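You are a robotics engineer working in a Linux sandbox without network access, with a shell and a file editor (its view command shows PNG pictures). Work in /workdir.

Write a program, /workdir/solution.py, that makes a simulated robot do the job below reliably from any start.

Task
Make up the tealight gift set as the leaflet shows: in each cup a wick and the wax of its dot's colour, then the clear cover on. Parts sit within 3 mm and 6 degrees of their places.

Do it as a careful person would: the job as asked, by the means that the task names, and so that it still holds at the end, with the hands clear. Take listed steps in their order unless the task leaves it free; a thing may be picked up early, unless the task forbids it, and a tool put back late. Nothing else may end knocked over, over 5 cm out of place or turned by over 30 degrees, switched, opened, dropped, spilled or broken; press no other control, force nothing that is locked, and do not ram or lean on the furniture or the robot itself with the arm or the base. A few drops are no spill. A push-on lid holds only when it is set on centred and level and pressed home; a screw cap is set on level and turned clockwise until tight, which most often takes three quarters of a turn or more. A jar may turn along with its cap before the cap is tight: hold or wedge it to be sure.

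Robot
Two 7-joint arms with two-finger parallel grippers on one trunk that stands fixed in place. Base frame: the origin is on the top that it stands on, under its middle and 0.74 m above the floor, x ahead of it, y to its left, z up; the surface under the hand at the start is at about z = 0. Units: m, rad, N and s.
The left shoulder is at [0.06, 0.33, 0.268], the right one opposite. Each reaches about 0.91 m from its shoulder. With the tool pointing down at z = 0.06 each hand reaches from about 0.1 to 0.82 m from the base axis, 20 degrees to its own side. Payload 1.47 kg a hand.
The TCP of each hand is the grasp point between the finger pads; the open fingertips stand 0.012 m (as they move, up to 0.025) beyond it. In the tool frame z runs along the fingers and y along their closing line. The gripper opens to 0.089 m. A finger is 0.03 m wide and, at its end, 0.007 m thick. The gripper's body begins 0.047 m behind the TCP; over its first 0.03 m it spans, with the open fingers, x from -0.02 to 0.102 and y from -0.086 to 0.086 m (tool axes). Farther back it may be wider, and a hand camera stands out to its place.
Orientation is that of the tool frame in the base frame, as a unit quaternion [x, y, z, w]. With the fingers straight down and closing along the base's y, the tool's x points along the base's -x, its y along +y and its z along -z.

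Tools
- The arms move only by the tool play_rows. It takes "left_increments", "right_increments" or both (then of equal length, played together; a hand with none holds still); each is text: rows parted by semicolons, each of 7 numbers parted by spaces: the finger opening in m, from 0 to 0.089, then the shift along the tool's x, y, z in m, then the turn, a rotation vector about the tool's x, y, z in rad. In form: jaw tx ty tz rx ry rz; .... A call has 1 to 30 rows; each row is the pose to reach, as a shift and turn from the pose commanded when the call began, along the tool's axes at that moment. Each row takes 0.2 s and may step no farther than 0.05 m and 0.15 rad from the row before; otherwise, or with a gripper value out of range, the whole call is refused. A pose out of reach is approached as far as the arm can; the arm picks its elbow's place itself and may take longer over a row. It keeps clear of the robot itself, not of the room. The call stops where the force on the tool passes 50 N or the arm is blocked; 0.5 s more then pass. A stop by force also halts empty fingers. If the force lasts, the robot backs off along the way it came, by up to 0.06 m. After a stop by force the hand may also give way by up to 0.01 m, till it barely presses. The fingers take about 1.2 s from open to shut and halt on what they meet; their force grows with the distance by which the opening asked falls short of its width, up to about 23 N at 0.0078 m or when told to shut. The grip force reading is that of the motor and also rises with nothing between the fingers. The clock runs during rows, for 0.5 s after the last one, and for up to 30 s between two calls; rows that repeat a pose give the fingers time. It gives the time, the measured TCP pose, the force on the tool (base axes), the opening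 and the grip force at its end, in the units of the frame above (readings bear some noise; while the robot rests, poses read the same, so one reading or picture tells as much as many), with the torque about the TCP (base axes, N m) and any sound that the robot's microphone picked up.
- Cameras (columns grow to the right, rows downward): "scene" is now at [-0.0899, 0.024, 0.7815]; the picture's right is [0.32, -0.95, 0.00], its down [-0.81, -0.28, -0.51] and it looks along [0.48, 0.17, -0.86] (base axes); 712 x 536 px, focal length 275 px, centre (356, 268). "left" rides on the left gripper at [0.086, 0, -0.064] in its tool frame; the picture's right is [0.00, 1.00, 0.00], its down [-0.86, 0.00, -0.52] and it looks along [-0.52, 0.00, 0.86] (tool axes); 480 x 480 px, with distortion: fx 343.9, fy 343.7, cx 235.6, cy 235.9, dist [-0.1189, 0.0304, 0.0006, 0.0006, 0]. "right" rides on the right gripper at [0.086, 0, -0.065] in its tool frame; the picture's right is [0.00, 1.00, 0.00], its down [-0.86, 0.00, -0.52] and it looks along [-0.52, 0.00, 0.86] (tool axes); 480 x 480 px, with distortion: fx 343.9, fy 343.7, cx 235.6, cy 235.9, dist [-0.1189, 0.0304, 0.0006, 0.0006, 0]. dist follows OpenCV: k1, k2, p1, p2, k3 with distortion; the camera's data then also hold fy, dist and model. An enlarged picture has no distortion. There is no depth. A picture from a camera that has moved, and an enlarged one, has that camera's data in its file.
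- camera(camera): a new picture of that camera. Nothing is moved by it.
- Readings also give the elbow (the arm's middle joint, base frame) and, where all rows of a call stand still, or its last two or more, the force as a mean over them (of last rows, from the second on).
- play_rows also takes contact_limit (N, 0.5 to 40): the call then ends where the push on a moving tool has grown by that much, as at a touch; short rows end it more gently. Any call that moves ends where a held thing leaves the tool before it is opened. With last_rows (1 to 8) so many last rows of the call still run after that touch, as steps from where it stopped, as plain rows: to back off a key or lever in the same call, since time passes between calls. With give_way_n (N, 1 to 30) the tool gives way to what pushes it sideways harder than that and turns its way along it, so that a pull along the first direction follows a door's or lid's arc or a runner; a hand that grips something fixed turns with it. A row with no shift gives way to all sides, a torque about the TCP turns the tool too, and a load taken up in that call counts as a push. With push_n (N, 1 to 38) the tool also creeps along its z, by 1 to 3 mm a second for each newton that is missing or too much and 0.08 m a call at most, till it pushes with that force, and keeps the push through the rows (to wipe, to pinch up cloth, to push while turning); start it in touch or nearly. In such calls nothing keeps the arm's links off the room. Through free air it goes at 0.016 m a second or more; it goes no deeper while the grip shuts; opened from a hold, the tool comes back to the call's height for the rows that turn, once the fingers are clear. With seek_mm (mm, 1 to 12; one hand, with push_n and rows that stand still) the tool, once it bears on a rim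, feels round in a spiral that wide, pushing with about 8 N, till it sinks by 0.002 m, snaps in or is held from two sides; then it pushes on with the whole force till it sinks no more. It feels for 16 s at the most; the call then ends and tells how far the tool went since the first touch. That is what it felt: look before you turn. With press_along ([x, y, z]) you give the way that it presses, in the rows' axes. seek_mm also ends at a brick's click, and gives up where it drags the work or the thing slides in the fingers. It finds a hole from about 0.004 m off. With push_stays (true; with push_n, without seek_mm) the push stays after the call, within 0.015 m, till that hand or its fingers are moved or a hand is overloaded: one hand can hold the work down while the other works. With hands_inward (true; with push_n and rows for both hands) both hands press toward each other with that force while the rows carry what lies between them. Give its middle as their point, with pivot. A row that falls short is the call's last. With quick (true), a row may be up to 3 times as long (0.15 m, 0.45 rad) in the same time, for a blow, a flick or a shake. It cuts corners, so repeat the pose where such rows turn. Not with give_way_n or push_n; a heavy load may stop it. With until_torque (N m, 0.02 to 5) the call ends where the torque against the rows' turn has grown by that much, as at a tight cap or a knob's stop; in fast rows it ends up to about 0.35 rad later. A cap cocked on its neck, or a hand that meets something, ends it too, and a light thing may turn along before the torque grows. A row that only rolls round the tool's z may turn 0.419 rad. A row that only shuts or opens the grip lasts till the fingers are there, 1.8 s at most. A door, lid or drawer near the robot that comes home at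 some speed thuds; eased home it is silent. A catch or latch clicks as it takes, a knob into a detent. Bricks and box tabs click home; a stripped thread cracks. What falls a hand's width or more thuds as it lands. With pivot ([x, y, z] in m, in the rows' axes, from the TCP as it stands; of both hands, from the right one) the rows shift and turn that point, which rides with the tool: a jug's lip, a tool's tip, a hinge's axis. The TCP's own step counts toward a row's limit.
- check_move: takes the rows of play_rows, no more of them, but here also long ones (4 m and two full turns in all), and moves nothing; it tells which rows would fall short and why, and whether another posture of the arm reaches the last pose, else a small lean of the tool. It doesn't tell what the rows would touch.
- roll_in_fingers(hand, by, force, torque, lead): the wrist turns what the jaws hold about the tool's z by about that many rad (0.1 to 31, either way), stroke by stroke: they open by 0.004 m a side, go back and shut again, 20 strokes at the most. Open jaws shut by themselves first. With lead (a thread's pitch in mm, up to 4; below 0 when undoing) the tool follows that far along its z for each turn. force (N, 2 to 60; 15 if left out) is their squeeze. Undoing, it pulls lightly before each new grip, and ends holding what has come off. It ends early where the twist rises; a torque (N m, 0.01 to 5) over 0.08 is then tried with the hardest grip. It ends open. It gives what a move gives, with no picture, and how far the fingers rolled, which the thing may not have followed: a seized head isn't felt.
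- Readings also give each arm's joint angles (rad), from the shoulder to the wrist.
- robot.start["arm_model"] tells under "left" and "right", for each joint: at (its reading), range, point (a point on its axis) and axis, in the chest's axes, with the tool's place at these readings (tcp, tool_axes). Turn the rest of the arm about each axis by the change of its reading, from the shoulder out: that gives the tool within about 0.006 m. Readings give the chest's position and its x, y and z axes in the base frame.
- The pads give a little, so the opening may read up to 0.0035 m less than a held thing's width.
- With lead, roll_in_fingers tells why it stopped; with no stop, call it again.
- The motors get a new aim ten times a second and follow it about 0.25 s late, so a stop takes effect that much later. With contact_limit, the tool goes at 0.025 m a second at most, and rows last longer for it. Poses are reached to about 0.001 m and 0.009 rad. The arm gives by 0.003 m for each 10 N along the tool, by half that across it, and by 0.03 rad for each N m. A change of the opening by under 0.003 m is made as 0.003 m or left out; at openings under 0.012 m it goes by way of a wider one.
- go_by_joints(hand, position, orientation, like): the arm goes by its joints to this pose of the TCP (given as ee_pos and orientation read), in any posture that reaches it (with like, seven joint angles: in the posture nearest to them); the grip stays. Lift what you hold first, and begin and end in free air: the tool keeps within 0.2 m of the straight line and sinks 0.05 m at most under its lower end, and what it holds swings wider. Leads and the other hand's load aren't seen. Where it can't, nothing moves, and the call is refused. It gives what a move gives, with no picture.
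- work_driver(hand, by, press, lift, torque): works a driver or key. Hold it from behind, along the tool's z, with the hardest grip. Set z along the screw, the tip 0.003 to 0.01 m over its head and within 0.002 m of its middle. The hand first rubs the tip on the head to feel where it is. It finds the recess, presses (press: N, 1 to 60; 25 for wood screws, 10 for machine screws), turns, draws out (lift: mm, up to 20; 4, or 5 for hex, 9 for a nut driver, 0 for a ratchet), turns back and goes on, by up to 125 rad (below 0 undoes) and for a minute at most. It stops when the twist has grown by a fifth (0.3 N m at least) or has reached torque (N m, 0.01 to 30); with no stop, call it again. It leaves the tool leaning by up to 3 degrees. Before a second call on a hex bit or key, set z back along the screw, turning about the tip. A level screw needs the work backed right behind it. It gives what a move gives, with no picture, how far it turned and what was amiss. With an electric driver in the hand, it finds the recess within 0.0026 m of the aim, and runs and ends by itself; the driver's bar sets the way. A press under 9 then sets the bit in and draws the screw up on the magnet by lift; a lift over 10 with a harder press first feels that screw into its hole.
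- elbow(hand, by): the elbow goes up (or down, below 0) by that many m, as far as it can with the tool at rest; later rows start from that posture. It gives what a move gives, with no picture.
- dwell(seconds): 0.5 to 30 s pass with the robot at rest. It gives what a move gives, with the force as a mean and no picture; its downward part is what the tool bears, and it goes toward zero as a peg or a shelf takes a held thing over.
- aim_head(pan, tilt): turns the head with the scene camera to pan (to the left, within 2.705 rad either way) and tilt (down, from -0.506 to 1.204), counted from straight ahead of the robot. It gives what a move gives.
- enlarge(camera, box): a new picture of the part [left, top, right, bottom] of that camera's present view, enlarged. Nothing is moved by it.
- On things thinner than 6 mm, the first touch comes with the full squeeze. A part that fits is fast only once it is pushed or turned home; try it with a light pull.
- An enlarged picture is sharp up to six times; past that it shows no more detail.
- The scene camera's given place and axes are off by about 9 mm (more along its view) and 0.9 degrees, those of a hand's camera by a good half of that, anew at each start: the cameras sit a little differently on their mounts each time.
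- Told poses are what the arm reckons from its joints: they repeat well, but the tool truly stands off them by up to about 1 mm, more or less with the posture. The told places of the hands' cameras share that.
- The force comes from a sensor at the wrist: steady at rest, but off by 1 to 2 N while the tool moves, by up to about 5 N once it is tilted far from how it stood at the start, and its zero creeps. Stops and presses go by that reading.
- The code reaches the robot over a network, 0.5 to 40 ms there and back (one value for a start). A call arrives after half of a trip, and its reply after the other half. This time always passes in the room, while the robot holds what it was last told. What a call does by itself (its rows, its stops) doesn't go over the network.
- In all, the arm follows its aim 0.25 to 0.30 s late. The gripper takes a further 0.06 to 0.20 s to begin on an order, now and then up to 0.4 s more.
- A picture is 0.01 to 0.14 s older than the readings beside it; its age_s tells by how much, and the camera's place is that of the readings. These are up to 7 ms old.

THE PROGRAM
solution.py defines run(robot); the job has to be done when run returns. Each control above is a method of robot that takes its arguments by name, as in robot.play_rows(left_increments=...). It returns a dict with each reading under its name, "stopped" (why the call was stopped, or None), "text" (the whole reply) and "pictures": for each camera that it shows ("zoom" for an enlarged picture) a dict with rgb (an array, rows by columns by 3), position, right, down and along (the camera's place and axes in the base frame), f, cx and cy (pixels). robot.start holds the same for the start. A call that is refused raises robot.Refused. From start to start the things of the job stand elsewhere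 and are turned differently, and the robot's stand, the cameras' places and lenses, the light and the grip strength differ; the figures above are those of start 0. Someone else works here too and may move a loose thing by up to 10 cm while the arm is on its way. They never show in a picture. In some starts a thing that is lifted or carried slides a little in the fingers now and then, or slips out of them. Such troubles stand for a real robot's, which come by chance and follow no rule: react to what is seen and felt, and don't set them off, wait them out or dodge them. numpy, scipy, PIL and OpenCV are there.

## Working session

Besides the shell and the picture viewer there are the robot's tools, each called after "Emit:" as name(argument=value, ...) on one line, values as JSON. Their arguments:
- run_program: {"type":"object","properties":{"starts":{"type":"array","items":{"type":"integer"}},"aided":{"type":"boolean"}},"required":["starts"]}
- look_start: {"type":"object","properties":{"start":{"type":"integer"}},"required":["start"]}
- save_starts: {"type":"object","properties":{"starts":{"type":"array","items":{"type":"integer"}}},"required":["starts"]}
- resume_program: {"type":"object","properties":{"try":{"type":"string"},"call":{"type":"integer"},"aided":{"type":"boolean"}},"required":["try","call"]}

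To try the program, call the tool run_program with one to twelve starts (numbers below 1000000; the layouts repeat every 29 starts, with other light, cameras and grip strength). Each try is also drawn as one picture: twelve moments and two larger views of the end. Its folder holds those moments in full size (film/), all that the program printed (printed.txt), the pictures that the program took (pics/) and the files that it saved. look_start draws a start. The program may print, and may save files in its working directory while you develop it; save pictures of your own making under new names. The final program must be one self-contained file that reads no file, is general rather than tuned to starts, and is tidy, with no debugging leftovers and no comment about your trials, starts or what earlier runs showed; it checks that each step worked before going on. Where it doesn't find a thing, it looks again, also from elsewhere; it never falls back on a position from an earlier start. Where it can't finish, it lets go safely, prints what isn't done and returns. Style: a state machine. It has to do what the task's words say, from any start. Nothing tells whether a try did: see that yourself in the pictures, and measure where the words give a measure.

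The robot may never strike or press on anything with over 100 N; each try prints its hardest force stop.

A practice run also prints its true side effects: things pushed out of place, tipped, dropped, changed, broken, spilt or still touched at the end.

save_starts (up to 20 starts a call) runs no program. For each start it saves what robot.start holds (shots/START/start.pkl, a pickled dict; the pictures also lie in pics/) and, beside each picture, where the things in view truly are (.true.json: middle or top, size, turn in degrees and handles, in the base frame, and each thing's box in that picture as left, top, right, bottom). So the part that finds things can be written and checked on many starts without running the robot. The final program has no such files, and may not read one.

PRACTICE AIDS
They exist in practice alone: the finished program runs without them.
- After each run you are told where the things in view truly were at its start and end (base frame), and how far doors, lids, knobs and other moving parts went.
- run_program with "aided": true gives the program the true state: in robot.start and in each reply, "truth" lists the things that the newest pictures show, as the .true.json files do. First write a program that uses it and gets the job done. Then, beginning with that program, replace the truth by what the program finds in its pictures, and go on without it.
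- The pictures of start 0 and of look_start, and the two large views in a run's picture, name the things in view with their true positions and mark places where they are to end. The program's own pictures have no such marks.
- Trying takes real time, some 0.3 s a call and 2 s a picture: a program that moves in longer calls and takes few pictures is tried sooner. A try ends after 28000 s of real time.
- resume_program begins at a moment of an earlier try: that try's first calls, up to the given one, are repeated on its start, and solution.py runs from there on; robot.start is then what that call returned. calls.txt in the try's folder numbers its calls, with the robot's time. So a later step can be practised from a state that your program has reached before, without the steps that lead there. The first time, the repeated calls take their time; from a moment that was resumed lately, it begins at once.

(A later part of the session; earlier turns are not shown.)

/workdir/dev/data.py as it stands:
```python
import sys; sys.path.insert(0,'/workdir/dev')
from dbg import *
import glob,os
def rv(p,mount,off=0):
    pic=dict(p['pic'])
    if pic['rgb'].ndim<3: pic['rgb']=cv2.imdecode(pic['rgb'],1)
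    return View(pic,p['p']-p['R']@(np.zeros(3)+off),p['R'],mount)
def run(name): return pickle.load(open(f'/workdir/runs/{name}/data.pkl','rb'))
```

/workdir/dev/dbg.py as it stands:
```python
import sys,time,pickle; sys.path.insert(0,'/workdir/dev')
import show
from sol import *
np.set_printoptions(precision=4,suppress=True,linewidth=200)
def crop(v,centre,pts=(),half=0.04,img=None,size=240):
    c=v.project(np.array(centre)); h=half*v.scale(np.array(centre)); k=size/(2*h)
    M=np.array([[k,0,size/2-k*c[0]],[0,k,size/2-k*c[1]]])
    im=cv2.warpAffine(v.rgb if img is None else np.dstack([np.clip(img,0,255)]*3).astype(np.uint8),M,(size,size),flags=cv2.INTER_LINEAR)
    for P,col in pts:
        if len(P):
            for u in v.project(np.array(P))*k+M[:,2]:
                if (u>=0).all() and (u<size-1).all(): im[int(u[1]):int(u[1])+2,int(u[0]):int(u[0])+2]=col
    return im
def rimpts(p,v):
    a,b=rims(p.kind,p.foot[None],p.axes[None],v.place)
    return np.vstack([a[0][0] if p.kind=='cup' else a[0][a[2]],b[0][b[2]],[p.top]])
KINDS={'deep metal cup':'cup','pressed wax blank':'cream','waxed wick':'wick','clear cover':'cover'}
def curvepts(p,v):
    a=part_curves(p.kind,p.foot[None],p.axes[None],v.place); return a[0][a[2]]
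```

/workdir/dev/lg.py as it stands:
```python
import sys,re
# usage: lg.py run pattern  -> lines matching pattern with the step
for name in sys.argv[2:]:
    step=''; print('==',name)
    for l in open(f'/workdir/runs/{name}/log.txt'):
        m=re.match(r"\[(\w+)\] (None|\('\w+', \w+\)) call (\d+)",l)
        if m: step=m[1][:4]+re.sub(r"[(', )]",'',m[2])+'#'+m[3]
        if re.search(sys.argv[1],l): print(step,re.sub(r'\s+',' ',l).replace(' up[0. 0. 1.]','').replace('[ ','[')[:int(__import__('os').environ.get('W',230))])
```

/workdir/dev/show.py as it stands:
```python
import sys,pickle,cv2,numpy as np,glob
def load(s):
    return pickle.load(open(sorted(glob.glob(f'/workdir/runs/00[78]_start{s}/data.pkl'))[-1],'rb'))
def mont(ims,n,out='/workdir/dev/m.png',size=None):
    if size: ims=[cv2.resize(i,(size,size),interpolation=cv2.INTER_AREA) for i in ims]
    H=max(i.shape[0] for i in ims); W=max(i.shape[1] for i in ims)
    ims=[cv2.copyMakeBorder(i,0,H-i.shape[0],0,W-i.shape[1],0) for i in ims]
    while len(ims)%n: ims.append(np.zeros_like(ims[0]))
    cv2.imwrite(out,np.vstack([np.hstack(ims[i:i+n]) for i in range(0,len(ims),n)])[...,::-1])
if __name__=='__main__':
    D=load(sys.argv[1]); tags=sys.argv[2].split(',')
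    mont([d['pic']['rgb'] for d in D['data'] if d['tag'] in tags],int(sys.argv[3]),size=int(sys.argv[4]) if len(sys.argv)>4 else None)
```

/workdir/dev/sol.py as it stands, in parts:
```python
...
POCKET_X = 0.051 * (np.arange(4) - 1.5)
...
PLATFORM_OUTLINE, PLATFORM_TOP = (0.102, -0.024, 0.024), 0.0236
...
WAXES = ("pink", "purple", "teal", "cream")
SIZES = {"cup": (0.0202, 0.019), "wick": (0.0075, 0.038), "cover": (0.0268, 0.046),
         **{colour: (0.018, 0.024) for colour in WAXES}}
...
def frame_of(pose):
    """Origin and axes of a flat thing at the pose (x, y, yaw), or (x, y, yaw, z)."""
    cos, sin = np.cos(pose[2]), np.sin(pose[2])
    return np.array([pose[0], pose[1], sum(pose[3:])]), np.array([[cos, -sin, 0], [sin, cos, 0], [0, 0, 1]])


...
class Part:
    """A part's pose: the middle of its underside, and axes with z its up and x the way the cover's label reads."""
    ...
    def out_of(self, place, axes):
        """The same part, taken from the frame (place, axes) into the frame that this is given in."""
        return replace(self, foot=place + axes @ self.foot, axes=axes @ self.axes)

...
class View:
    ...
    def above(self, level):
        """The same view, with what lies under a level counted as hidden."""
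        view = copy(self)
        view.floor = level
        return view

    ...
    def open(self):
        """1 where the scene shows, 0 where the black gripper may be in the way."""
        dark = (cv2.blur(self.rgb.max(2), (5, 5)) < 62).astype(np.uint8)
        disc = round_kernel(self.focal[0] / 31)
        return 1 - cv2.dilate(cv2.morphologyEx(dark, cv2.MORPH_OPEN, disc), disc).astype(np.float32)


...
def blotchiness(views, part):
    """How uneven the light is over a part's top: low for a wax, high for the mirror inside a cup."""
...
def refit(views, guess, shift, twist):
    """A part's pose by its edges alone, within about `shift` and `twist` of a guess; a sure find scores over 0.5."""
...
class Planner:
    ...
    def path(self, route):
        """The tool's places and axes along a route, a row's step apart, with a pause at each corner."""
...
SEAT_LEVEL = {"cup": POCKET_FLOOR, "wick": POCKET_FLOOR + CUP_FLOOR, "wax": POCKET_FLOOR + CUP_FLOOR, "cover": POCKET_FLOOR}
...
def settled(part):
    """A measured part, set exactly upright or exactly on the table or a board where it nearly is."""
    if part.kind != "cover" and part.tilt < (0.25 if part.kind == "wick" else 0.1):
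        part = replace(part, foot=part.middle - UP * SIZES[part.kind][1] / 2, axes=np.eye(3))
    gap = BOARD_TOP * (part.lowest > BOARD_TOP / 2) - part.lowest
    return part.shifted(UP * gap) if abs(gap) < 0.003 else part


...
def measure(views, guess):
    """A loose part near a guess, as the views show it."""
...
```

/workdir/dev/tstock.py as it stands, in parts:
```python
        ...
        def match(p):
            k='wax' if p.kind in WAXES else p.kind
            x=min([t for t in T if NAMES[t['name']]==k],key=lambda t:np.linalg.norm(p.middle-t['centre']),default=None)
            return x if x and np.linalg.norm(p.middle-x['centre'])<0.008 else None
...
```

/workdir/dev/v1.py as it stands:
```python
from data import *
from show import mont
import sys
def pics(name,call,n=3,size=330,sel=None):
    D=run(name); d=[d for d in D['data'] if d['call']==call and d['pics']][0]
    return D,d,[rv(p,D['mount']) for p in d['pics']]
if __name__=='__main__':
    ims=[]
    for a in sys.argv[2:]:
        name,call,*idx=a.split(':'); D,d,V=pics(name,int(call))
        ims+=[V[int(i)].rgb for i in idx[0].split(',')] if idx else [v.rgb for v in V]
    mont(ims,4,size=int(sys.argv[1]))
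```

View /workdir/dev/m.png

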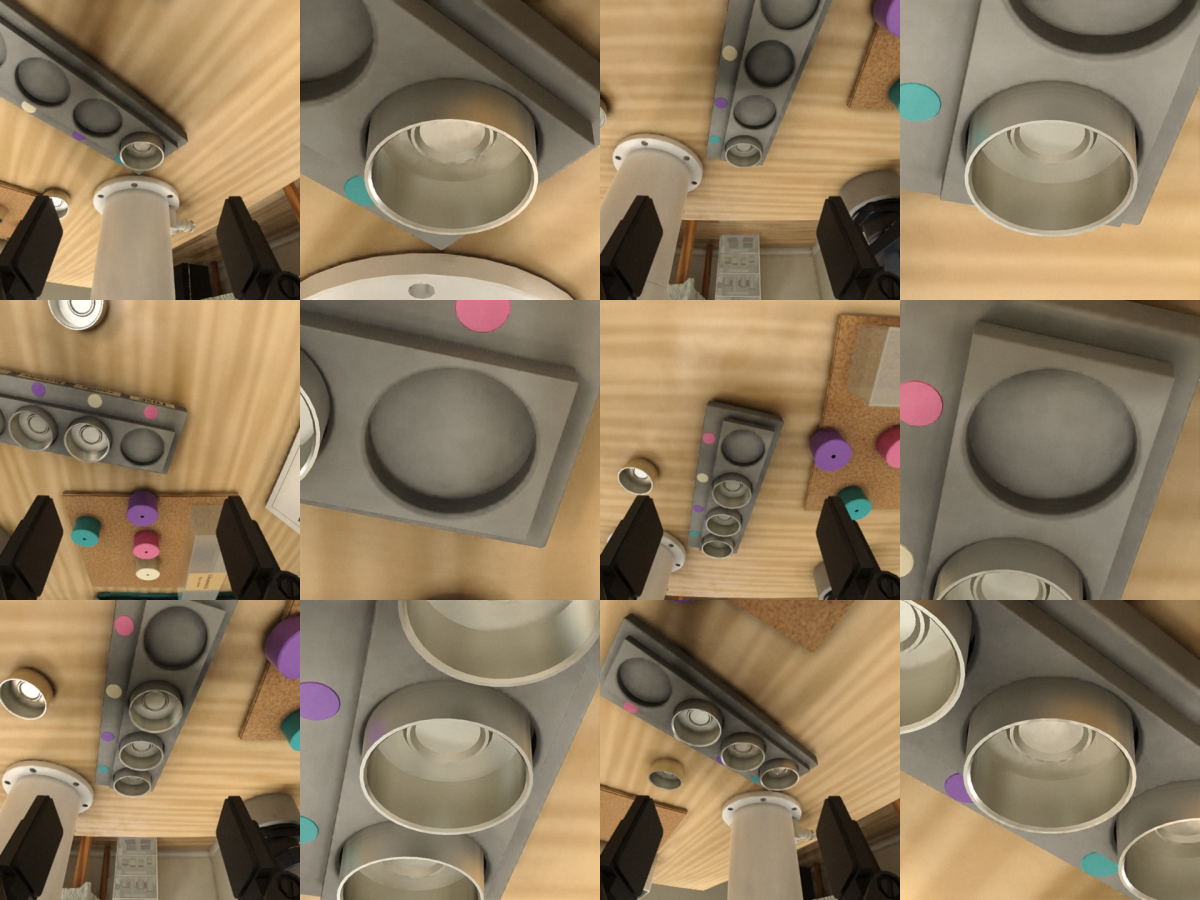

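```bash
cd /workdir/dev && cat tver3.py; cat > tver7.py <<'EOF'
from data import *
import multiprocessing as mp, sys
cv2.setNumThreads(1)
def job(name):
    D=run(name); out=[]
    for d,e in zip(D['data'],D['data'][1:]):
        if d['state']!='verify' or not d['pics'] or d['step'][0] not in sys.argv[2].split(','): continue
        step=d['step']; V=[rv(p,D['mount']) for p in d['pics']]
        Z=[v for v,p in zip(V,d['pics']) if p['box']] or V
        kind=d['colours'][step[1]] if step[0]=='wax' else step[0]
        seat=Part(kind,np.array([0 if kind=='cover' else POCKET_X[step[1]],0,SEAT_LEVEL[step[0]]])).out_of(*frame_of(e['holder']))
        hidden=SEAT_LEVEL['cup']+SIZES['cup'][1] if kind in WAXES else PLATFORM_TOP+0.002
        p=refit([v.above(hidden) for v in Z],seat,0.002,0.02 if kind=='cover' else 0.08)
        out.append((name[-3:],d['call'],kind,step in e['seated'],round(p.score,2),round(np.linalg.norm(p.middle-seat.middle)*1000,1),round(p.tilt,3),round(float(blotchiness(Z,p)),3) if kind in('cup','cream') else ''))
    return out
with mp.Pool(2) as pool: R=sum(pool.map(job,sorted(os.path.basename(n) for n in glob.glob('/workdir/runs/'+sys.argv[1]))),[])
for k in ('cup','wick',*WAXES,'cover'):
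    r=[x for x in R if x[2]==k]
    if not r: continue
    print(k,len(r),'score',np.percentile([x[4] for x in r],[0,10,50]),'dist',np.percentile([x[5] for x in r],[50,90,100]),'tilt',np.percentile([x[6] for x in r],[50,90,100]))
    for x in r:
        if not x[3] or k=='cover': print('  ',*x)
EOF
python3 tver7.py '016_*' cup,wick,wax,cover
```

```text
from data import *
np.set_printoptions(precision=1)
def cases(names,layers=('wick',)):
    for name in names:
        D=run(name); mount=D['mount']
        for d,e in zip(D['data'],D['data'][1:]):
            if d['state']=='verify' and len(d['pics'])==4 and d['step'][0] in layers:
                yield name,d,[rv(p,mount) for p in d['pics'][1::2]],e['holder'],[t for p in d['pics'] for t in p['truth']]
def seat_of(d,h,layer):
    return Part(d['colours'][d['step'][1]] if layer=='wax' else layer,np.array([POCKET_X[d['step'][1]],0,SEAT_LEVEL[layer]])).out_of(*frame_of(h))
if __name__=='__main__':
    ims=[]
    for name,d,V,h,T in cases(sys.argv[1:]):
        f=measure_seated(V,seat_of(d,h,'wick')); print(V[0].size,f.score,np.degrees(f.tilt))
        ims+=[crop(v,f.middle,[([f.foot,f.top],(255,0,0))],half=0.025,size=330) for v in V]
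    show.mont(ims,4)
cup 47 score [0.4  0.79 0.84] dist [0.9 1.1 3.8] tilt [0.016  0.0234 0.087 ]
   184 97 cup False 0.84 0.6 0.018 0.037
   187 155 cup False 0.85 1.0 0.01 0.054
   192 180 cup False 0.4 3.8 0.087 0.289
wick 42 score [0.66 0.68 0.72] dist [0.9  1.59 2.3 ] tilt [0.006 0.011 0.019]
pink 9 score [0.79  0.798 0.82 ] dist [0.7 1.  1. ] tilt [0.01   0.0196 0.022 ]
purple 9 score [0.78  0.804 0.82 ] dist [0.4  0.96 1.2 ] tilt [0.01   0.0164 0.018 ]
teal 9 score [0.79  0.798 0.82 ] dist [0.9 1.3 1.3] tilt [0.007  0.0134 0.015 ]
cream 9 score [0.7   0.708 0.72 ] dist [0.6 0.9 0.9] tilt [0.011  0.0244 0.03  ]
cover 10 score [0.46  0.469 0.505] dist [0.95 1.6  1.6 ] tilt [0.0075 0.0232 0.034 ]
   175 687 cover True 0.51 0.7 0.011 
   179 725 cover False 0.47 1.0 0.005 
   182 878 cover True 0.57 1.3 0.006 
   185 628 cover True 0.55 0.8 0.001 
   187 721 cover True 0.55 0.8 0.005 
   188 719 cover True 0.47 0.9 0.017 
   195 950 cover False 0.46 1.6 0.022 
   195 1049 cover False 0.47 1.4 0.034 
   198 908 cover True 0.5 1.6 0.009 
   202 602 cover True 0.51 0.8 0.006 
```

```bash
cd /workdir/dev && W=260 python3 lg.py 'SETBACK|stop:|twisted|no route|travel to|Traceback|sought' 016_start192 | head -30;  W=300 python3 lg.py '.' 016_start192 | grep -E '#1[5-8][0-9] ' | cut -c1-330; python3 v1.py 300 016_start192:180 016_start195:950 016_start179:725 016_start187:155
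```

```text
== 016_start192
survNone#5  twisted [1.229 -0.534 -2.232 1.635 -0.175 1.562 -2.527] 
insecup2#172  #177 play_rows stop: None [] p [0.325, 0.1772, 0.0502] F [-2.1, -10.5, 11.4] w 0.04 ["left joints allow a turn about the tool's z of: [2.793, -3.316]", 'the left tool went since the first touch: [-0.0091, 0.0051, -0.0015]'] 
insecup2#172  sought [-0.0088 0.0045 -0.0012] 
vericup2#180  !! SETBACK the part doesn't sit right w 0.0883 
graswick1#340  #351 play_rows stop: stopped in row 3 (left hand): the held thing left the tool; the commanded pose is now the measured one [] p [0.4232, 0.5547, 0.1099] F [-0.1, 0.1, -0.3] w 0.0 
graswick1#340  !! SETBACK the move was cut short w 0.0 
graswick2#602  no route [0.1463 0.5524 0.1464] [0.1271 0.5524 0.0505] 
graswick2#602  travel to [0.1271 0.5524 0.0505] left [0.1745 0.0021 0.2784 1.5426 0.0254 -2.7041] q [-1.42 -0.61 0.49 2.22 0.28 1.48 2.11] plan [2.59 0.9 1.27 2.88 -0.14 0.75 -2.08] 
graswick2#602  !! SETBACK there is no clear way w 0.0144 
locawick2#688  !! SETBACK the part is not where it was w 0.0883 
graswick2#781  no route [0.147 0.5504 0.1459] [0.133 0.5508 0.0531] 
graswick2#781  travel to [0.133 0.5508 0.0531] left [0.1679 0.0004 0.2768 -1.4869 0.0034 2.7628] q [-1.46 -0.62 0.52 2.22 0.3 1.48 2.09] plan [2.11 1.96 1.06 2.83 -1.22 1.48 -1.23] 
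graswick2#781  !! SETBACK there is no clear way w 0.0148 
graswick2#866  no route [0.1455 0.5502 0.1456] [0.1332 0.5509 0.0528] 
graswick2#866  travel to [0.1332 0.5509 0.0528] left [0.1655 0.0006 0.278 -1.5115 0.0016 2.7519] q [-1.64 -0.7 0.63 2.21 0.39 1.53 1.99] plan [2.52 0.95 1.3 2.93 -0.27 0.71 -1.95] 
graswick2#866  !! SETBACK there is no clear way w 0.0148 
graswick3#988  no route [0.1475 0.5506 0.1458] [0.1326 0.5506 0.0528] 
graswick3#988  travel to [0.1326 0.5506 0.0528] left [0.1682 -0.0009 0.2772 -1.4988 0.0002 2.756 ] q [-1.44 -0.62 0.51 2.22 0.29 1.48 2.1 ] plan [2.51 0.95 1.3 2.94 -0.27 0.71 -1.95] 
graswick3#988  !! SETBACK there is no clear way w 0.014 
inspwick3#1024  twisted [-2.536 0.911 2.819 2.962 -0.286 1.082 1.065] 
graswick3#1073  no route [0.2024 0.5183 0.145 ] [0.1209 0.551 0.0486] 
graswick3#1073  travel to [0.1209 0.551 0.0486] left [-0.1165 0.1388 0.2817 0.5667 0.9765 -0.9497] q [-0.43 -0.6 -0.17 2.28 -0.1 1.46 -1.61] plan [2.54 0.97 1.22 2.87 -0.22 0.78 -2.05] 
graswick3#1073  !! SETBACK there is no clear way w 0.0148 
graswick3#1154  !! SETBACK the fingers missed the part w 0.0 
graswick3#1246  no route [0.1462 0.5575 0.1461] [0.135 0.5458 0.0534] 
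graswick3#1246  travel to [0.135 0.5458 0.0534] left [0.1654 -0.0149 0.2767 -1.3915 0.1399 2.6003] q [-1.42 -0.59 0.49 2.21 0.26 1.46 2.11] plan [2.06 1.53 1.03 3. -1.15 1.03 -1.33] 
graswick3#1246  !! SETBACK there is no clear way w 0.0136 
graswick3#1325  no route [0.1474 0.5548 0.1452] [0.1344 0.545 0.0533] 
graswick3#1325  travel to [0.1344 0.545 0.0533] left [0.1665 -0.0101 0.2764 -1.3922 0.1516 2.6026] q [-1.72 -0.71 0.67 2.2 0.42 1.54 1.95] plan [2.04 1.54 1.03 3. -1.16 1.05 -1.33] 
locacup2#151 [locate] ('cup', 2) call 151 clock 255 real 423 cpu 61 
locacup2#151  located <cup [263.5 468. 18.5] t0 s1.06 err[-1.5 1. -0.5] t0> 
grascup2#157 [grasp] ('cup', 2) call 157 clock 265 real 430 cpu 62 
grascup2#157  pick [0.2664 0.4672 0.0448] [-0.1443 0.0387 -0.9888] 0.101 <cup [1. -0. 26.4] up[-0.15 0. -0.99] t171 s1.06> 
grascup2#157  shift [0.0003 -0.0005 0. ] 0.694 
carrcup2#168 [carry] ('cup', 2) call 168 clock 281 real 446 cpu 66 
carrcup2#168  holder [0.3134 0.1922 -0.7739 0.0001] 0.923 [([0.31, 0.187, 0.012], -44.0)] 
carrcup2#168  held <cup [0.7 0. 26.8] up[-0.15 0. -0.99] t171 s1.06> <cup [1. -0. 25.9] up[-0.14 0.01 -0.99] t172 s0.97> world <cup [330.6 174.1 89.8] up[-0. 0. 1.] t0 s1.06 err[-0.4 1.1 -0.2] t0><cup [330.9 173.8 90.6] up[-0. -0.01 1. ] t1 s0.97 err[-0.1 0.8 0.6] t0> 
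insecup2#172 [insert] ('cup', 2) call 172 clock 285 real 452 cpu 66 
insecup2#172  inserted [0.0003 -0.0005 0.0049] [0. 0. 0.] 
insecup2#172  #177 play_rows stop: None [] p [0.325, 0.1772, 0.0502] F [-2.1, -10.5, 11.4] w 0.04 ["left joints allow a turn about the tool's z of: [2.793, -3.316]", 'the left tool went since the first touch: [-0.0091, 0.0051, -0.0015]'] 
insecup2#172  sought [-0.0088 0.0045 -0.0012] 
vericup2#180 [verify] ('cup', 2) call 180 clock 310 real 479 cpu 66 
vericup2#180  examined ('cup', 2) 0.187 None None 
vericup2#180  !! SETBACK the part doesn't sit right w 0.0883 
```

View /workdir/dev/m.png

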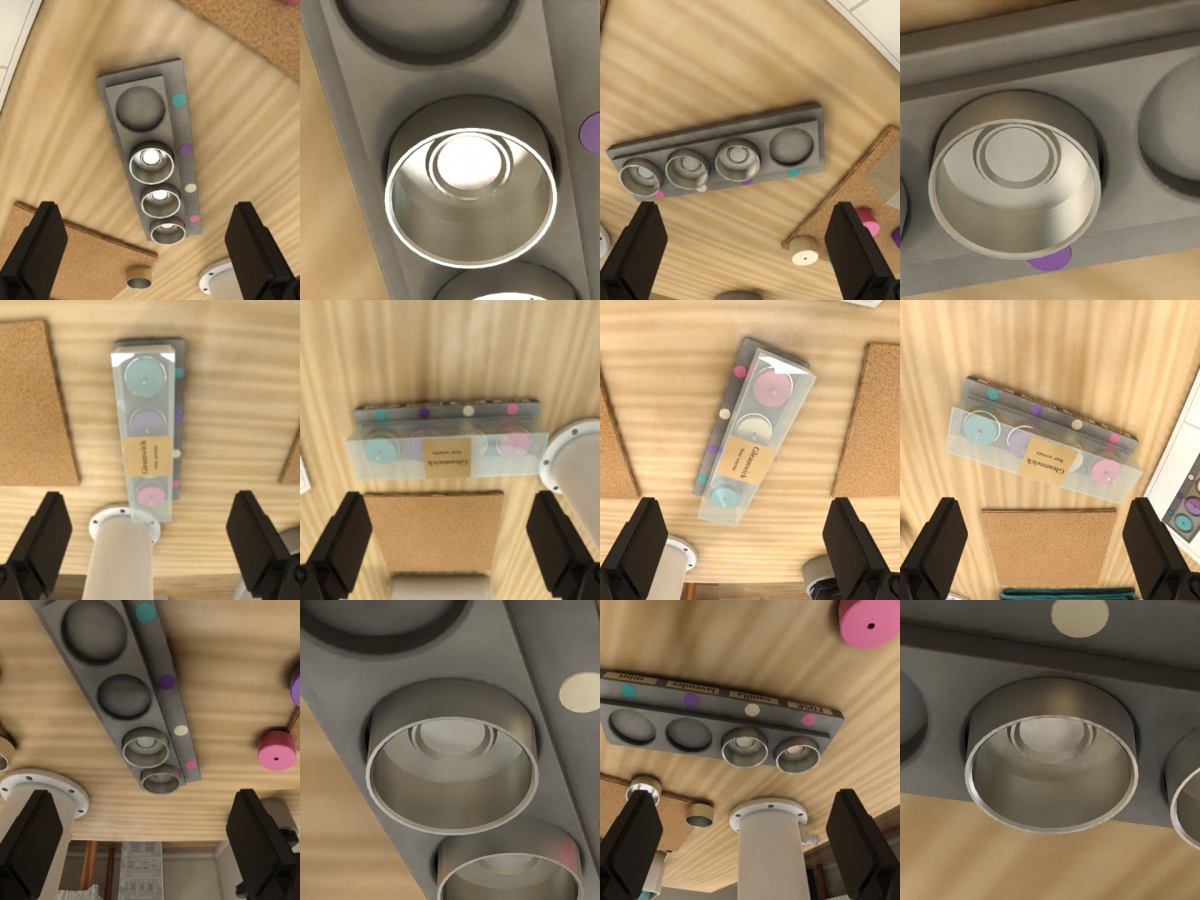

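```bash
cd /workdir/dev && for s in 179 182 188 195 198; do grep -B5 'fingers missed' ../runs/016_start$s/log.txt | grep -E 'located|pick|shift|missed|stop|\[grasp' | cut -c1-150 | sed "s/^/$s /"; done; W=200 python3 lg.py 'stop:|sought' 016_start182 016_start188 016_start198 016_start195 016_start179 016_start187 016_start175 016_start185 016_start202 016_start194; W=200 python3 lg.py 'located|set down|pick' 016_start194 | tail -12 | head -5
```

```text
179    located <teal [259.7 -53.2  23.8] up[ 0.13 -0.11  0.99] t10 s0.90 err[-0.3  0.8  2.8] t0> 
179 [grasp] ('wax', 3) call 456 clock 702 real 992 cpu 145
179    pick [ 0.2664 -0.0562  0.0523] [-0.2724  0.0948 -0.9575] 0.142 <teal [ 1.3  0.  29.4] up[-0.15  0.   -0.99] t171 s0.90> 
179    shift [0.0031 0.0003 0.    ] 0.686 
179   !! SETBACK the fingers missed the part w 0.0335
182    located <purple [ 319.3 -124.4   23.7] up[ 0.12 -0.1   0.99] t9 s0.85 err[-0.7  0.6  2.7] t0> 
182 [grasp] ('wax', 2) call 694 clock 1072 real 1586 cpu 257
182    pick [ 0.3228 -0.1275  0.0528] [-0.117   0.1039 -0.9877] 0.062 <purple [-0.  -0.  29.5] up[-0. -0. -1.] t180 s0.85> 
182    shift [0.0014 0.0006 0.    ] 0.744 
182    #702 play_rows stop: stopped in row 1 (left hand): the held thing left the tool; the commanded pose is now the measured one [] p [0.3257, -0.1274, 
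182   !! SETBACK the fingers missed the part w 0.0312
188    located <purple [ 241.9 -137.4   23.6] up[ 0.08 -0.13  0.99] t9 s0.90 err[-0.1  0.6  2.6] t0> 
188 [grasp] ('wax', 2) call 489 clock 765 real 1097 cpu 162
188    pick [ 0.2471 -0.1403  0.0524] [-0.2197  0.0856 -0.9718] 0.079 <purple [ 1.3 -0.  29.4] up[-0.15 -0.   -0.99] t171 s0.90> 
188    shift [0.0025 0.0011 0.    ] 0.677 
188   !! SETBACK the fingers missed the part w 0.0336
195    located <purple [209.2  -7.1  24.5] up[ 0.21 -0.04  0.98] t12 s0.84 err[-0.8  0.9  3.5] t0> 
195 [grasp] ('wax', 2) call 683 clock 1062 real 1549 cpu 246
195    pick [ 0.2172 -0.0059  0.0528] [-0.2999 -0.0768 -0.9509] 0.129 <purple [ 1.3  0.  29.4] up[-0.15  0.   -0.99] t171 s0.84> 
195    shift [0.0007 0.0019 0.    ] 0.637 
195   !! SETBACK the fingers missed the part w 0.0324
195    located <purple [208.8  -6.   24.2] up[ 0.15 -0.11  0.98] t11 s0.89 err[-0.2  1.   3.2] t0> 
195 [grasp] ('wax', 2) call 764 clock 1172 real 1659 cpu 272
195    pick [ 0.213  -0.0122  0.0526] [-0.1379  0.2556 -0.9569] 0.110 <purple [ 1.3  0.  29.4] up[-0.15 -0.   -0.99] t171 s0.89> 
195    shift [-0.001  -0.0029  0.    ] 0.669 
195    #773 play_rows stop: stopped in row 2 (left hand): the held thing left the tool; the commanded pose is now the measured one [] p [0.2133, -0.0175, 
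195   !! SETBACK the fingers missed the part w 0.0308
198    located <purple [260.1   7.2  24.3] up[ 0.13 -0.15  0.98] t11 s0.90 err[-0.9  0.2  3.3] t0> 
198 [grasp] ('wax', 2) call 603 clock 934 real 1388 cpu 210
198    pick [0.2656 0.0054 0.0532] [-0.213   0.0204 -0.9768] 0.122 <purple [ 1.3 -0.  29.4] up[-0.15 -0.   -0.99] t171 s0.90> 
198    shift [0.0011 0.0026 0.    ] 0.615 
198    #611 play_rows stop: stopped in row 1 (left hand): the held thing left the tool; the commanded pose is now the measured one [] p [0.2676, 0.0078, 0
198   !! SETBACK the fingers missed the part w 0.0312
198    located <cover [401.3 -34.   32. ] up[0. 0. 1.] t0 s0.64 err[0.3 1.  0. ] t0> 
198 [grasp] ('cover', None) call 804 clock 1228 real 1670 cpu 267
198    pick [ 0.4013 -0.034   0.057 ] [ 0.  0. -1.] 0.220 <cover [ 0.  0. 25.] up[ 0.  0. -1.] t180 s0.64> 
198    shift [-0.0034 -0.0019  0.    ] 0.349 
198   !! SETBACK the fingers missed the part w 0.048
== 016_start182
graswick0#230  #241 play_rows stop: stopped in row 3 (left hand): the held thing left the tool; the commanded pose is now the measured one [] p [0.2882, 0.536, 0.1191] F [0.0, 0.1, -0.3] w 0.0 
graswick1#357  #367 play_rows stop: stopped in row 2 (left hand): the held thing left the tool; the commanded pose is now the measured one [] p [0.2896, 0.5385, 0.0797] F [0.1, 0.0, -0.3] w 0.0 
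graswax2#694  #702 play_rows stop: stopped in row 1 (left hand): the held thing left the tool; the commanded pose is now the measured one [] p [0.3257, -0.1274, 0.057] F [-0.3, -0.6, 1.1] w 0.0284 
== 016_start188
insecoverNone#711  #716 play_rows stop: stopped in row 3 (left hand): it sank and bears again, or is held from two sides; the commanded pose is now the measured one [] p [0.283, 0.1956, 0.0634] F [1.2, -1.3, 0.1] w 0.0
insecoverNone#711  sought [-0.0027 -0.0023 -0.0017] 
== 016_start198
carrcup0#203  #204 play_rows stop: stopped in row 13 (left hand): the held thing left the tool; the commanded pose is now the measured one [] p [0.3109, 0.4299, 0.2196] F [-0.2, 0.7, 0.1] w 0.0348 
graswax2#603  #611 play_rows stop: stopped in row 1 (left hand): the held thing left the tool; the commanded pose is now the measured one [] p [0.2676, 0.0078, 0.0548] F [0.4, 1.0, 3.4] w 0.0312 
== 016_start195
graswax2#764  #773 play_rows stop: stopped in row 2 (left hand): the held thing left the tool; the commanded pose is now the measured one [] p [0.2133, -0.0175, 0.0558] F [0.4, 0.7, -0.6] w 0.0308 
== 016_start179
== 016_start187
== 016_start175
== 016_start185
== 016_start202
== 016_start194
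graswick2#295  pick [0.3091 0.5536 0.0592] [0. 0. -1.] 0.128 <wick [0. 0. 31.2] up[0. 0. -1.] t180 s0.82> 
locawick1#327  located <wick [205.4 550. 28. ] t0 s0.82 err[0.4 -0. 0. ] t0> 
graswick1#335  pick [0.2054 0.55 0.0592] [0. 0. -1.] 0.140 <wick [0. 0. 31.2] up[0. 0. -1.] t180 s0.82> 
locawick0#367  located <wick [440.5 591.9 5.3] up[0.67 0.71 -0.22] t103 s0.75 err[0.5 -0.1 1.3] t99> 
locawick0#439  located <wick [440.4 591.9 5.4] up[0.67 0.71 -0.23] t103 s0.74 err[0.4 -0.1 1.4] t99> 
```

```bash
cd /workdir/dev && python3 - <<'EOF'
from data import *
from show import mont
ims=[]
for name,call in (('016_start194',367),('016_start198',None)):
    D=run(name)
    L=[d for d in D['data'] if d['state']=='locate' and d['part'][0]=='wick' and Part(*d['part']).tilt>1.4]
    d=L[0]; V=[rv(p,D['mount']) for p in d['pics']]
    ims+=[v.rgb for v in V]
    print([(t['name'],t['centre'],t['yaw']) for p in d['pics'] for t in p['truth'] if 'basket' in t['name'] or 'board' in t['name']][:3])
mont(ims,4,size=300)
EOF
W=200 python3 lg.py 'examined.*cover|survcover.*holder|on holder' 016_start195 016_start179 | tail -14;  W=200 python3 lg.py 'located.*wick.*t(9|10)[0-9] |set down|sunk|pick.*wick.*up\[-?(0\.[6-9]|1)' 016_start198
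```

```text
[('cup board', [0.317, 0.448, 0.005], -88.0), ('cup board', [0.317, 0.448, 0.005], -88.0), ('washing basket', [0.32, 0.74, 0.043], -90.0)]
[('cup board', [0.307, 0.486, 0.005], -95.0), ('washing basket', [0.32, 0.79, 0.043], -90.0), ('cup board', [0.307, 0.486, 0.005], -95.0)]
inspcoverNone#991  examined ('cover', None) 0.485 None None 
searcoverNone#1003  on holder [<cover [252.5 289.1 39. ] t0 s0.80 err[0.5 0.1 0. ] t0>, <cover [249.7 289.4 32. ] t0 s0.70 err[-2.3 0.4 -7. ] t0>, <cover [380. 293.9 32. ] t0 s0.66>, <cover [384. 297.6 46.5] t0 s0.47>] 
vericoverNone#1049  examined ('cover', None) 0.479 None None 
inspcoverNone#1183  examined ('cover', None) 0.477 None None 
searcoverNone#1189  on holder [<cover [251.8 289. 39. ] t0 s0.74 err[-0.2 0. 0. ] t0>, <cover [249.1 290. 32. ] t0 s0.64 err[-2.9 1. -7. ] t0>, <cover [379.8 293.5 39. ] t0 s0.63>, <cover [380.1 291.8 32. ] t0 s0.60>] 
inspcoverNone#1231  examined ('cover', None) 0.509 None None 
searcoverNone#1237  on holder [<cover [252.6 289.3 39. ] t0 s0.75 err[0.6 0.3 0. ] t0>, <cover [380.9 299.1 39. ] t0 s0.63>, <cover [249.9 290.6 32. ] t0 s0.62 err[-2.1 1.6 -7. ] t0>, <cover [381.1 290.1 43.5] t0 s0.54>
inspcoverNone#1279  examined ('cover', None) 0.472 None None 
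searcoverNone#1289  on holder [<cover [252.5 289.2 39. ] t0 s0.75 err[0.5 0.2 0. ] t0>, <cover [249.5 289.5 32. ] t0 s0.61 err[-2.5 0.5 -7. ] t0>, <cover [380.5 293. 32. ] t0 s0.57>, <cover [379.7 307. 39. ] t0 s0.47>] 
inspcoverNone#1336  examined ('cover', None) 0.483 None None 
searcoverNone#1342  on holder [<cover [252.5 289.9 39. ] t0 s0.75 err[0.5 0.9 0. ] t0>, <cover [249.2 289.4 32. ] t0 s0.65 err[-2.8 0.4 -7. ] t0>, <cover [381.7 295.1 43.5] t0 s0.56>, <cover [257.5 282.4 46.5] t0 s0.37 
== 016_start179
vericoverNone#725  examined ('cover', None) 0.679 None None 
inspcoverNone#763  examined ('cover', None) 0.592 <cover [321.3 167.9 38. ] up[-0. 0. 1.] t0 s0.51 err[-0.7 -0.1 -1. ] t0> [0.1593 0.0312 -1.112 ] 
== 016_start198
graswick1#399  pick [0.2062 0.6188 0.0438] [0.1726 0.0369 -0.9843] 0.825 <wick [-7.2 -0. 25.3] up[-0.68 0. -0.73] t137 s0.76> 
set_wick1#410  set down [0.3354 0.4522 0.0456] [-0.4981 0.2876 -0.818 ] 0.558 <wick [317.5 462.5 28.9] up[-0.12 0.07 0.99] t8 s0.76> 
locawick0#458  located <wick [375.3 620.2 4.4] up[0.19 0.97 -0.17] t100 s0.76 err[0.3 0.2 0.4] t99> 
graswick0#466  pick [0.375 0.6186 0.0296] [0.0413 0.2055 -0.9778] 5.055 <wick [3.6 0. 25. ] up[-0.93 -0. 0.37] t68 s0.76> 
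graswick0#466  sunk [0. -0.0001 -0.0016] 
set_wick0#478  set down [0.311 0.4358 0.0369] [-0.1088 0.1884 -0.9761] 4.413 <wick [310. 437.5 13.4] up[-0.49 0.86 -0.16] t99 s0.76> 
locawick0#484  located <wick [309.5 436.8 13.5] up[-0.46 0.87 -0.17] t100 s0.84 err[-0.5 -0.2 0.5] t99> 
graswick0#494  pick [0.3042 0.4467 0.0363] [0.3506 -0.6599 -0.6645] 2.204 <wick [-9.7 0. 23.6] up[-0.78 0. -0.62] t128 s0.84> 
graswick0#494  sunk [0.0004 0.0013 0.0008] 
set_wick0#508  set down [0.3417 0.5164 0.0439] [-0.5037 0.2908 -0.8135] 0.808 <wick [322.5 527.5 29.3] up[-0.24 0.14 0.96] t16 s0.84> 
```

View /workdir/dev/m.png

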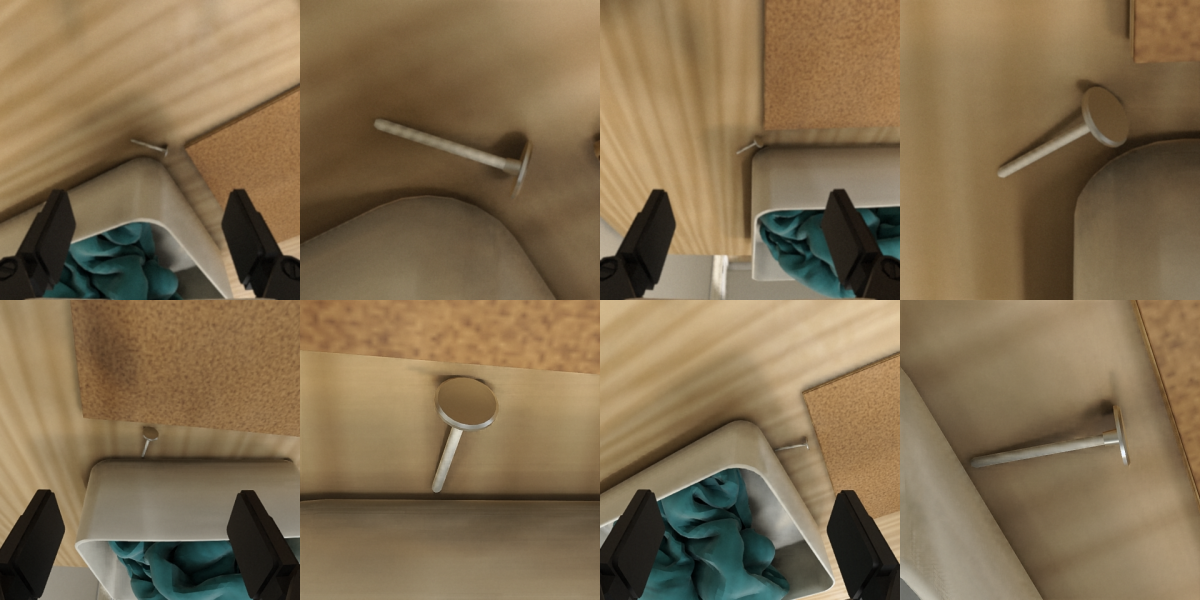

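```bash
cd /workdir/dev && python3 - <<'EOF'
import re,glob,numpy as np,collections
np.set_printoptions(precision=2,suppress=True,linewidth=200)
ins=collections.defaultdict(list); lk=collections.defaultdict(list)
for f in sorted(glob.glob('../runs/016_*/log.txt')):
    for l in open(f):
        m=re.match(r"\[(\w+)\] \('(\w+)'",l)
        if m: k=m[2]
        m=re.match(r"\s+inserted \[(.*?)\]",l)
        if m: ins[k].append(float(m[1].split()[2])*1000)
        m=re.match(r"\s+shift \[(.*?)\] (\S+)",l)
        if m: lk[k].append(float(m[2]))
for k in ins: print(k,'dz',np.sort(ins[k])[[0,len(ins[k])//2]],np.sort(ins[k])[-6:],'likeness',np.sort(lk[k])[:8],np.median(lk[k]))
EOF
cat > tloc.py <<'EOF'
from data import *
import multiprocessing as mp, sys
cv2.setNumThreads(1)
NAMES={'deep metal cup':'cup','pressed wax blank':'wax'}
def job(name):
    D=run(name); out=[]
    for d in D['data']:
        if d['state']!='locate' or len(d['pics'])<2 or d['part'][0] in('wick','cover'): continue
        g=Part(*d['part']); V=[rv(p,D['mount']) for p in d['pics']]
        T=[t for p in d['pics'] for t in p['truth'] if NAMES.get(t['name'])==('cup' if g.kind=='cup' else 'wax') and np.linalg.norm(g.middle-t['centre'])<0.01]
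        if not T: continue
        t=T[0]; a=measure(V,g); t0=time.time(); b=sharpen(V,a); dt=time.time()-t0
        e=lambda p:(round(np.linalg.norm(p.middle-t['centre'])*1000,1),round(np.degrees(p.tilt)))
        out.append((name[-3:],d['call'],g.kind,t['tilt'],*e(a),*e(b),round(b.score,2),round(dt,1)))
    return out
def sharpen(V,a):
    return settled(refit(V,a,0.003,0.2))
if __name__=='__main__':
    with mp.Pool(2) as pool: R=sum(pool.map(job,sorted(os.path.basename(n) for p in sys.argv[1:] for n in glob.glob('/workdir/runs/'+p))),[])
    print(len(R),'err a',np.percentile([r[4] for r in R],[50,90,100]),'err b',np.percentile([r[6] for r in R],[50,90,100]),'score',np.percentile([r[8] for r in R],[0,10,50]),'t',np.mean([r[9] for r in R]))
    for r in R:
        if r[3] or r[4]>2 or r[6]>2 or r[7]: print(*r)
EOF
python3 tloc.py '016_*'
```

```text
cup dz [0.2 0.7] [1.4 1.5 2.1 2.7 3.6 4.9] likeness [0.21 0.56 0.59 0.6  0.6  0.6  0.61 0.61] 0.6785000000000001
wick dz [-2.  -0.4] [0.3 0.4 0.4 0.7 0.9 2.1] likeness [0.5  0.5  0.53 0.55 0.57 0.58 0.58 0.58] 0.718
wax dz [-1.3 -0.3] [1.1 1.1 1.8 1.9 2.4 4.5] likeness [0.5  0.61 0.62 0.63 0.64 0.67 0.68 0.68] 0.7695000000000001
cover dz [-1.4 -0.3] [-0.5 -0.3 -0.2  0.1  1.   2.7] likeness [0.35 0.57 0.69 0.72 0.74 0.76 0.77 0.8 ] 0.755
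92 err a [0.65 1.78 3.8 ] err b [0.6  1.19 2.2 ] score [0.54  0.611 0.705] t 1.215217391304348
175 579 purple 28 0.5 25 0.2 27 0.77 1.2
179 450 teal 0 2.3 7 0.2 0 0.85 1.3
179 614 cream 29 1.4 28 1.3 29 0.67 1.3
182 688 purple 0 3.5 11 0.7 0 0.85 1.2
184 249 cup 24 0.8 23 1.2 25 0.62 1.2
185 172 cup 20 1.4 19 1.4 20 0.66 1.1
185 435 pink 29 1.3 27 1.5 29 0.74 1.6
187 267 cup 23 0.9 23 1.3 24 0.7 1.0
187 529 pink 24 0.3 22 0.2 23 0.79 1.1
187 612 purple 28 0.8 28 0.6 28 0.73 1.8
187 652 teal 0 3.3 11 0.7 0 0.85 1.8
188 184 cup 20 0.5 18 0.9 18 0.54 1.4
188 483 purple 0 1.1 11 2.2 7 0.78 1.4
195 677 purple 0 3.6 12 1.0 0 0.74 1.0
195 758 purple 0 3.8 13 0.6 0 0.76 0.9
195 841 purple 0 2.5 8 0.9 0 0.74 1.0
198 597 purple 0 3.5 11 0.5 0 0.81 0.9
198 677 purple 0 3.6 12 0.3 0 0.83 0.9
202 182 cup 28 1.0 27 1.1 27 0.63 1.1
202 453 purple 0 2.7 9 0.2 0 0.81 1.0
```

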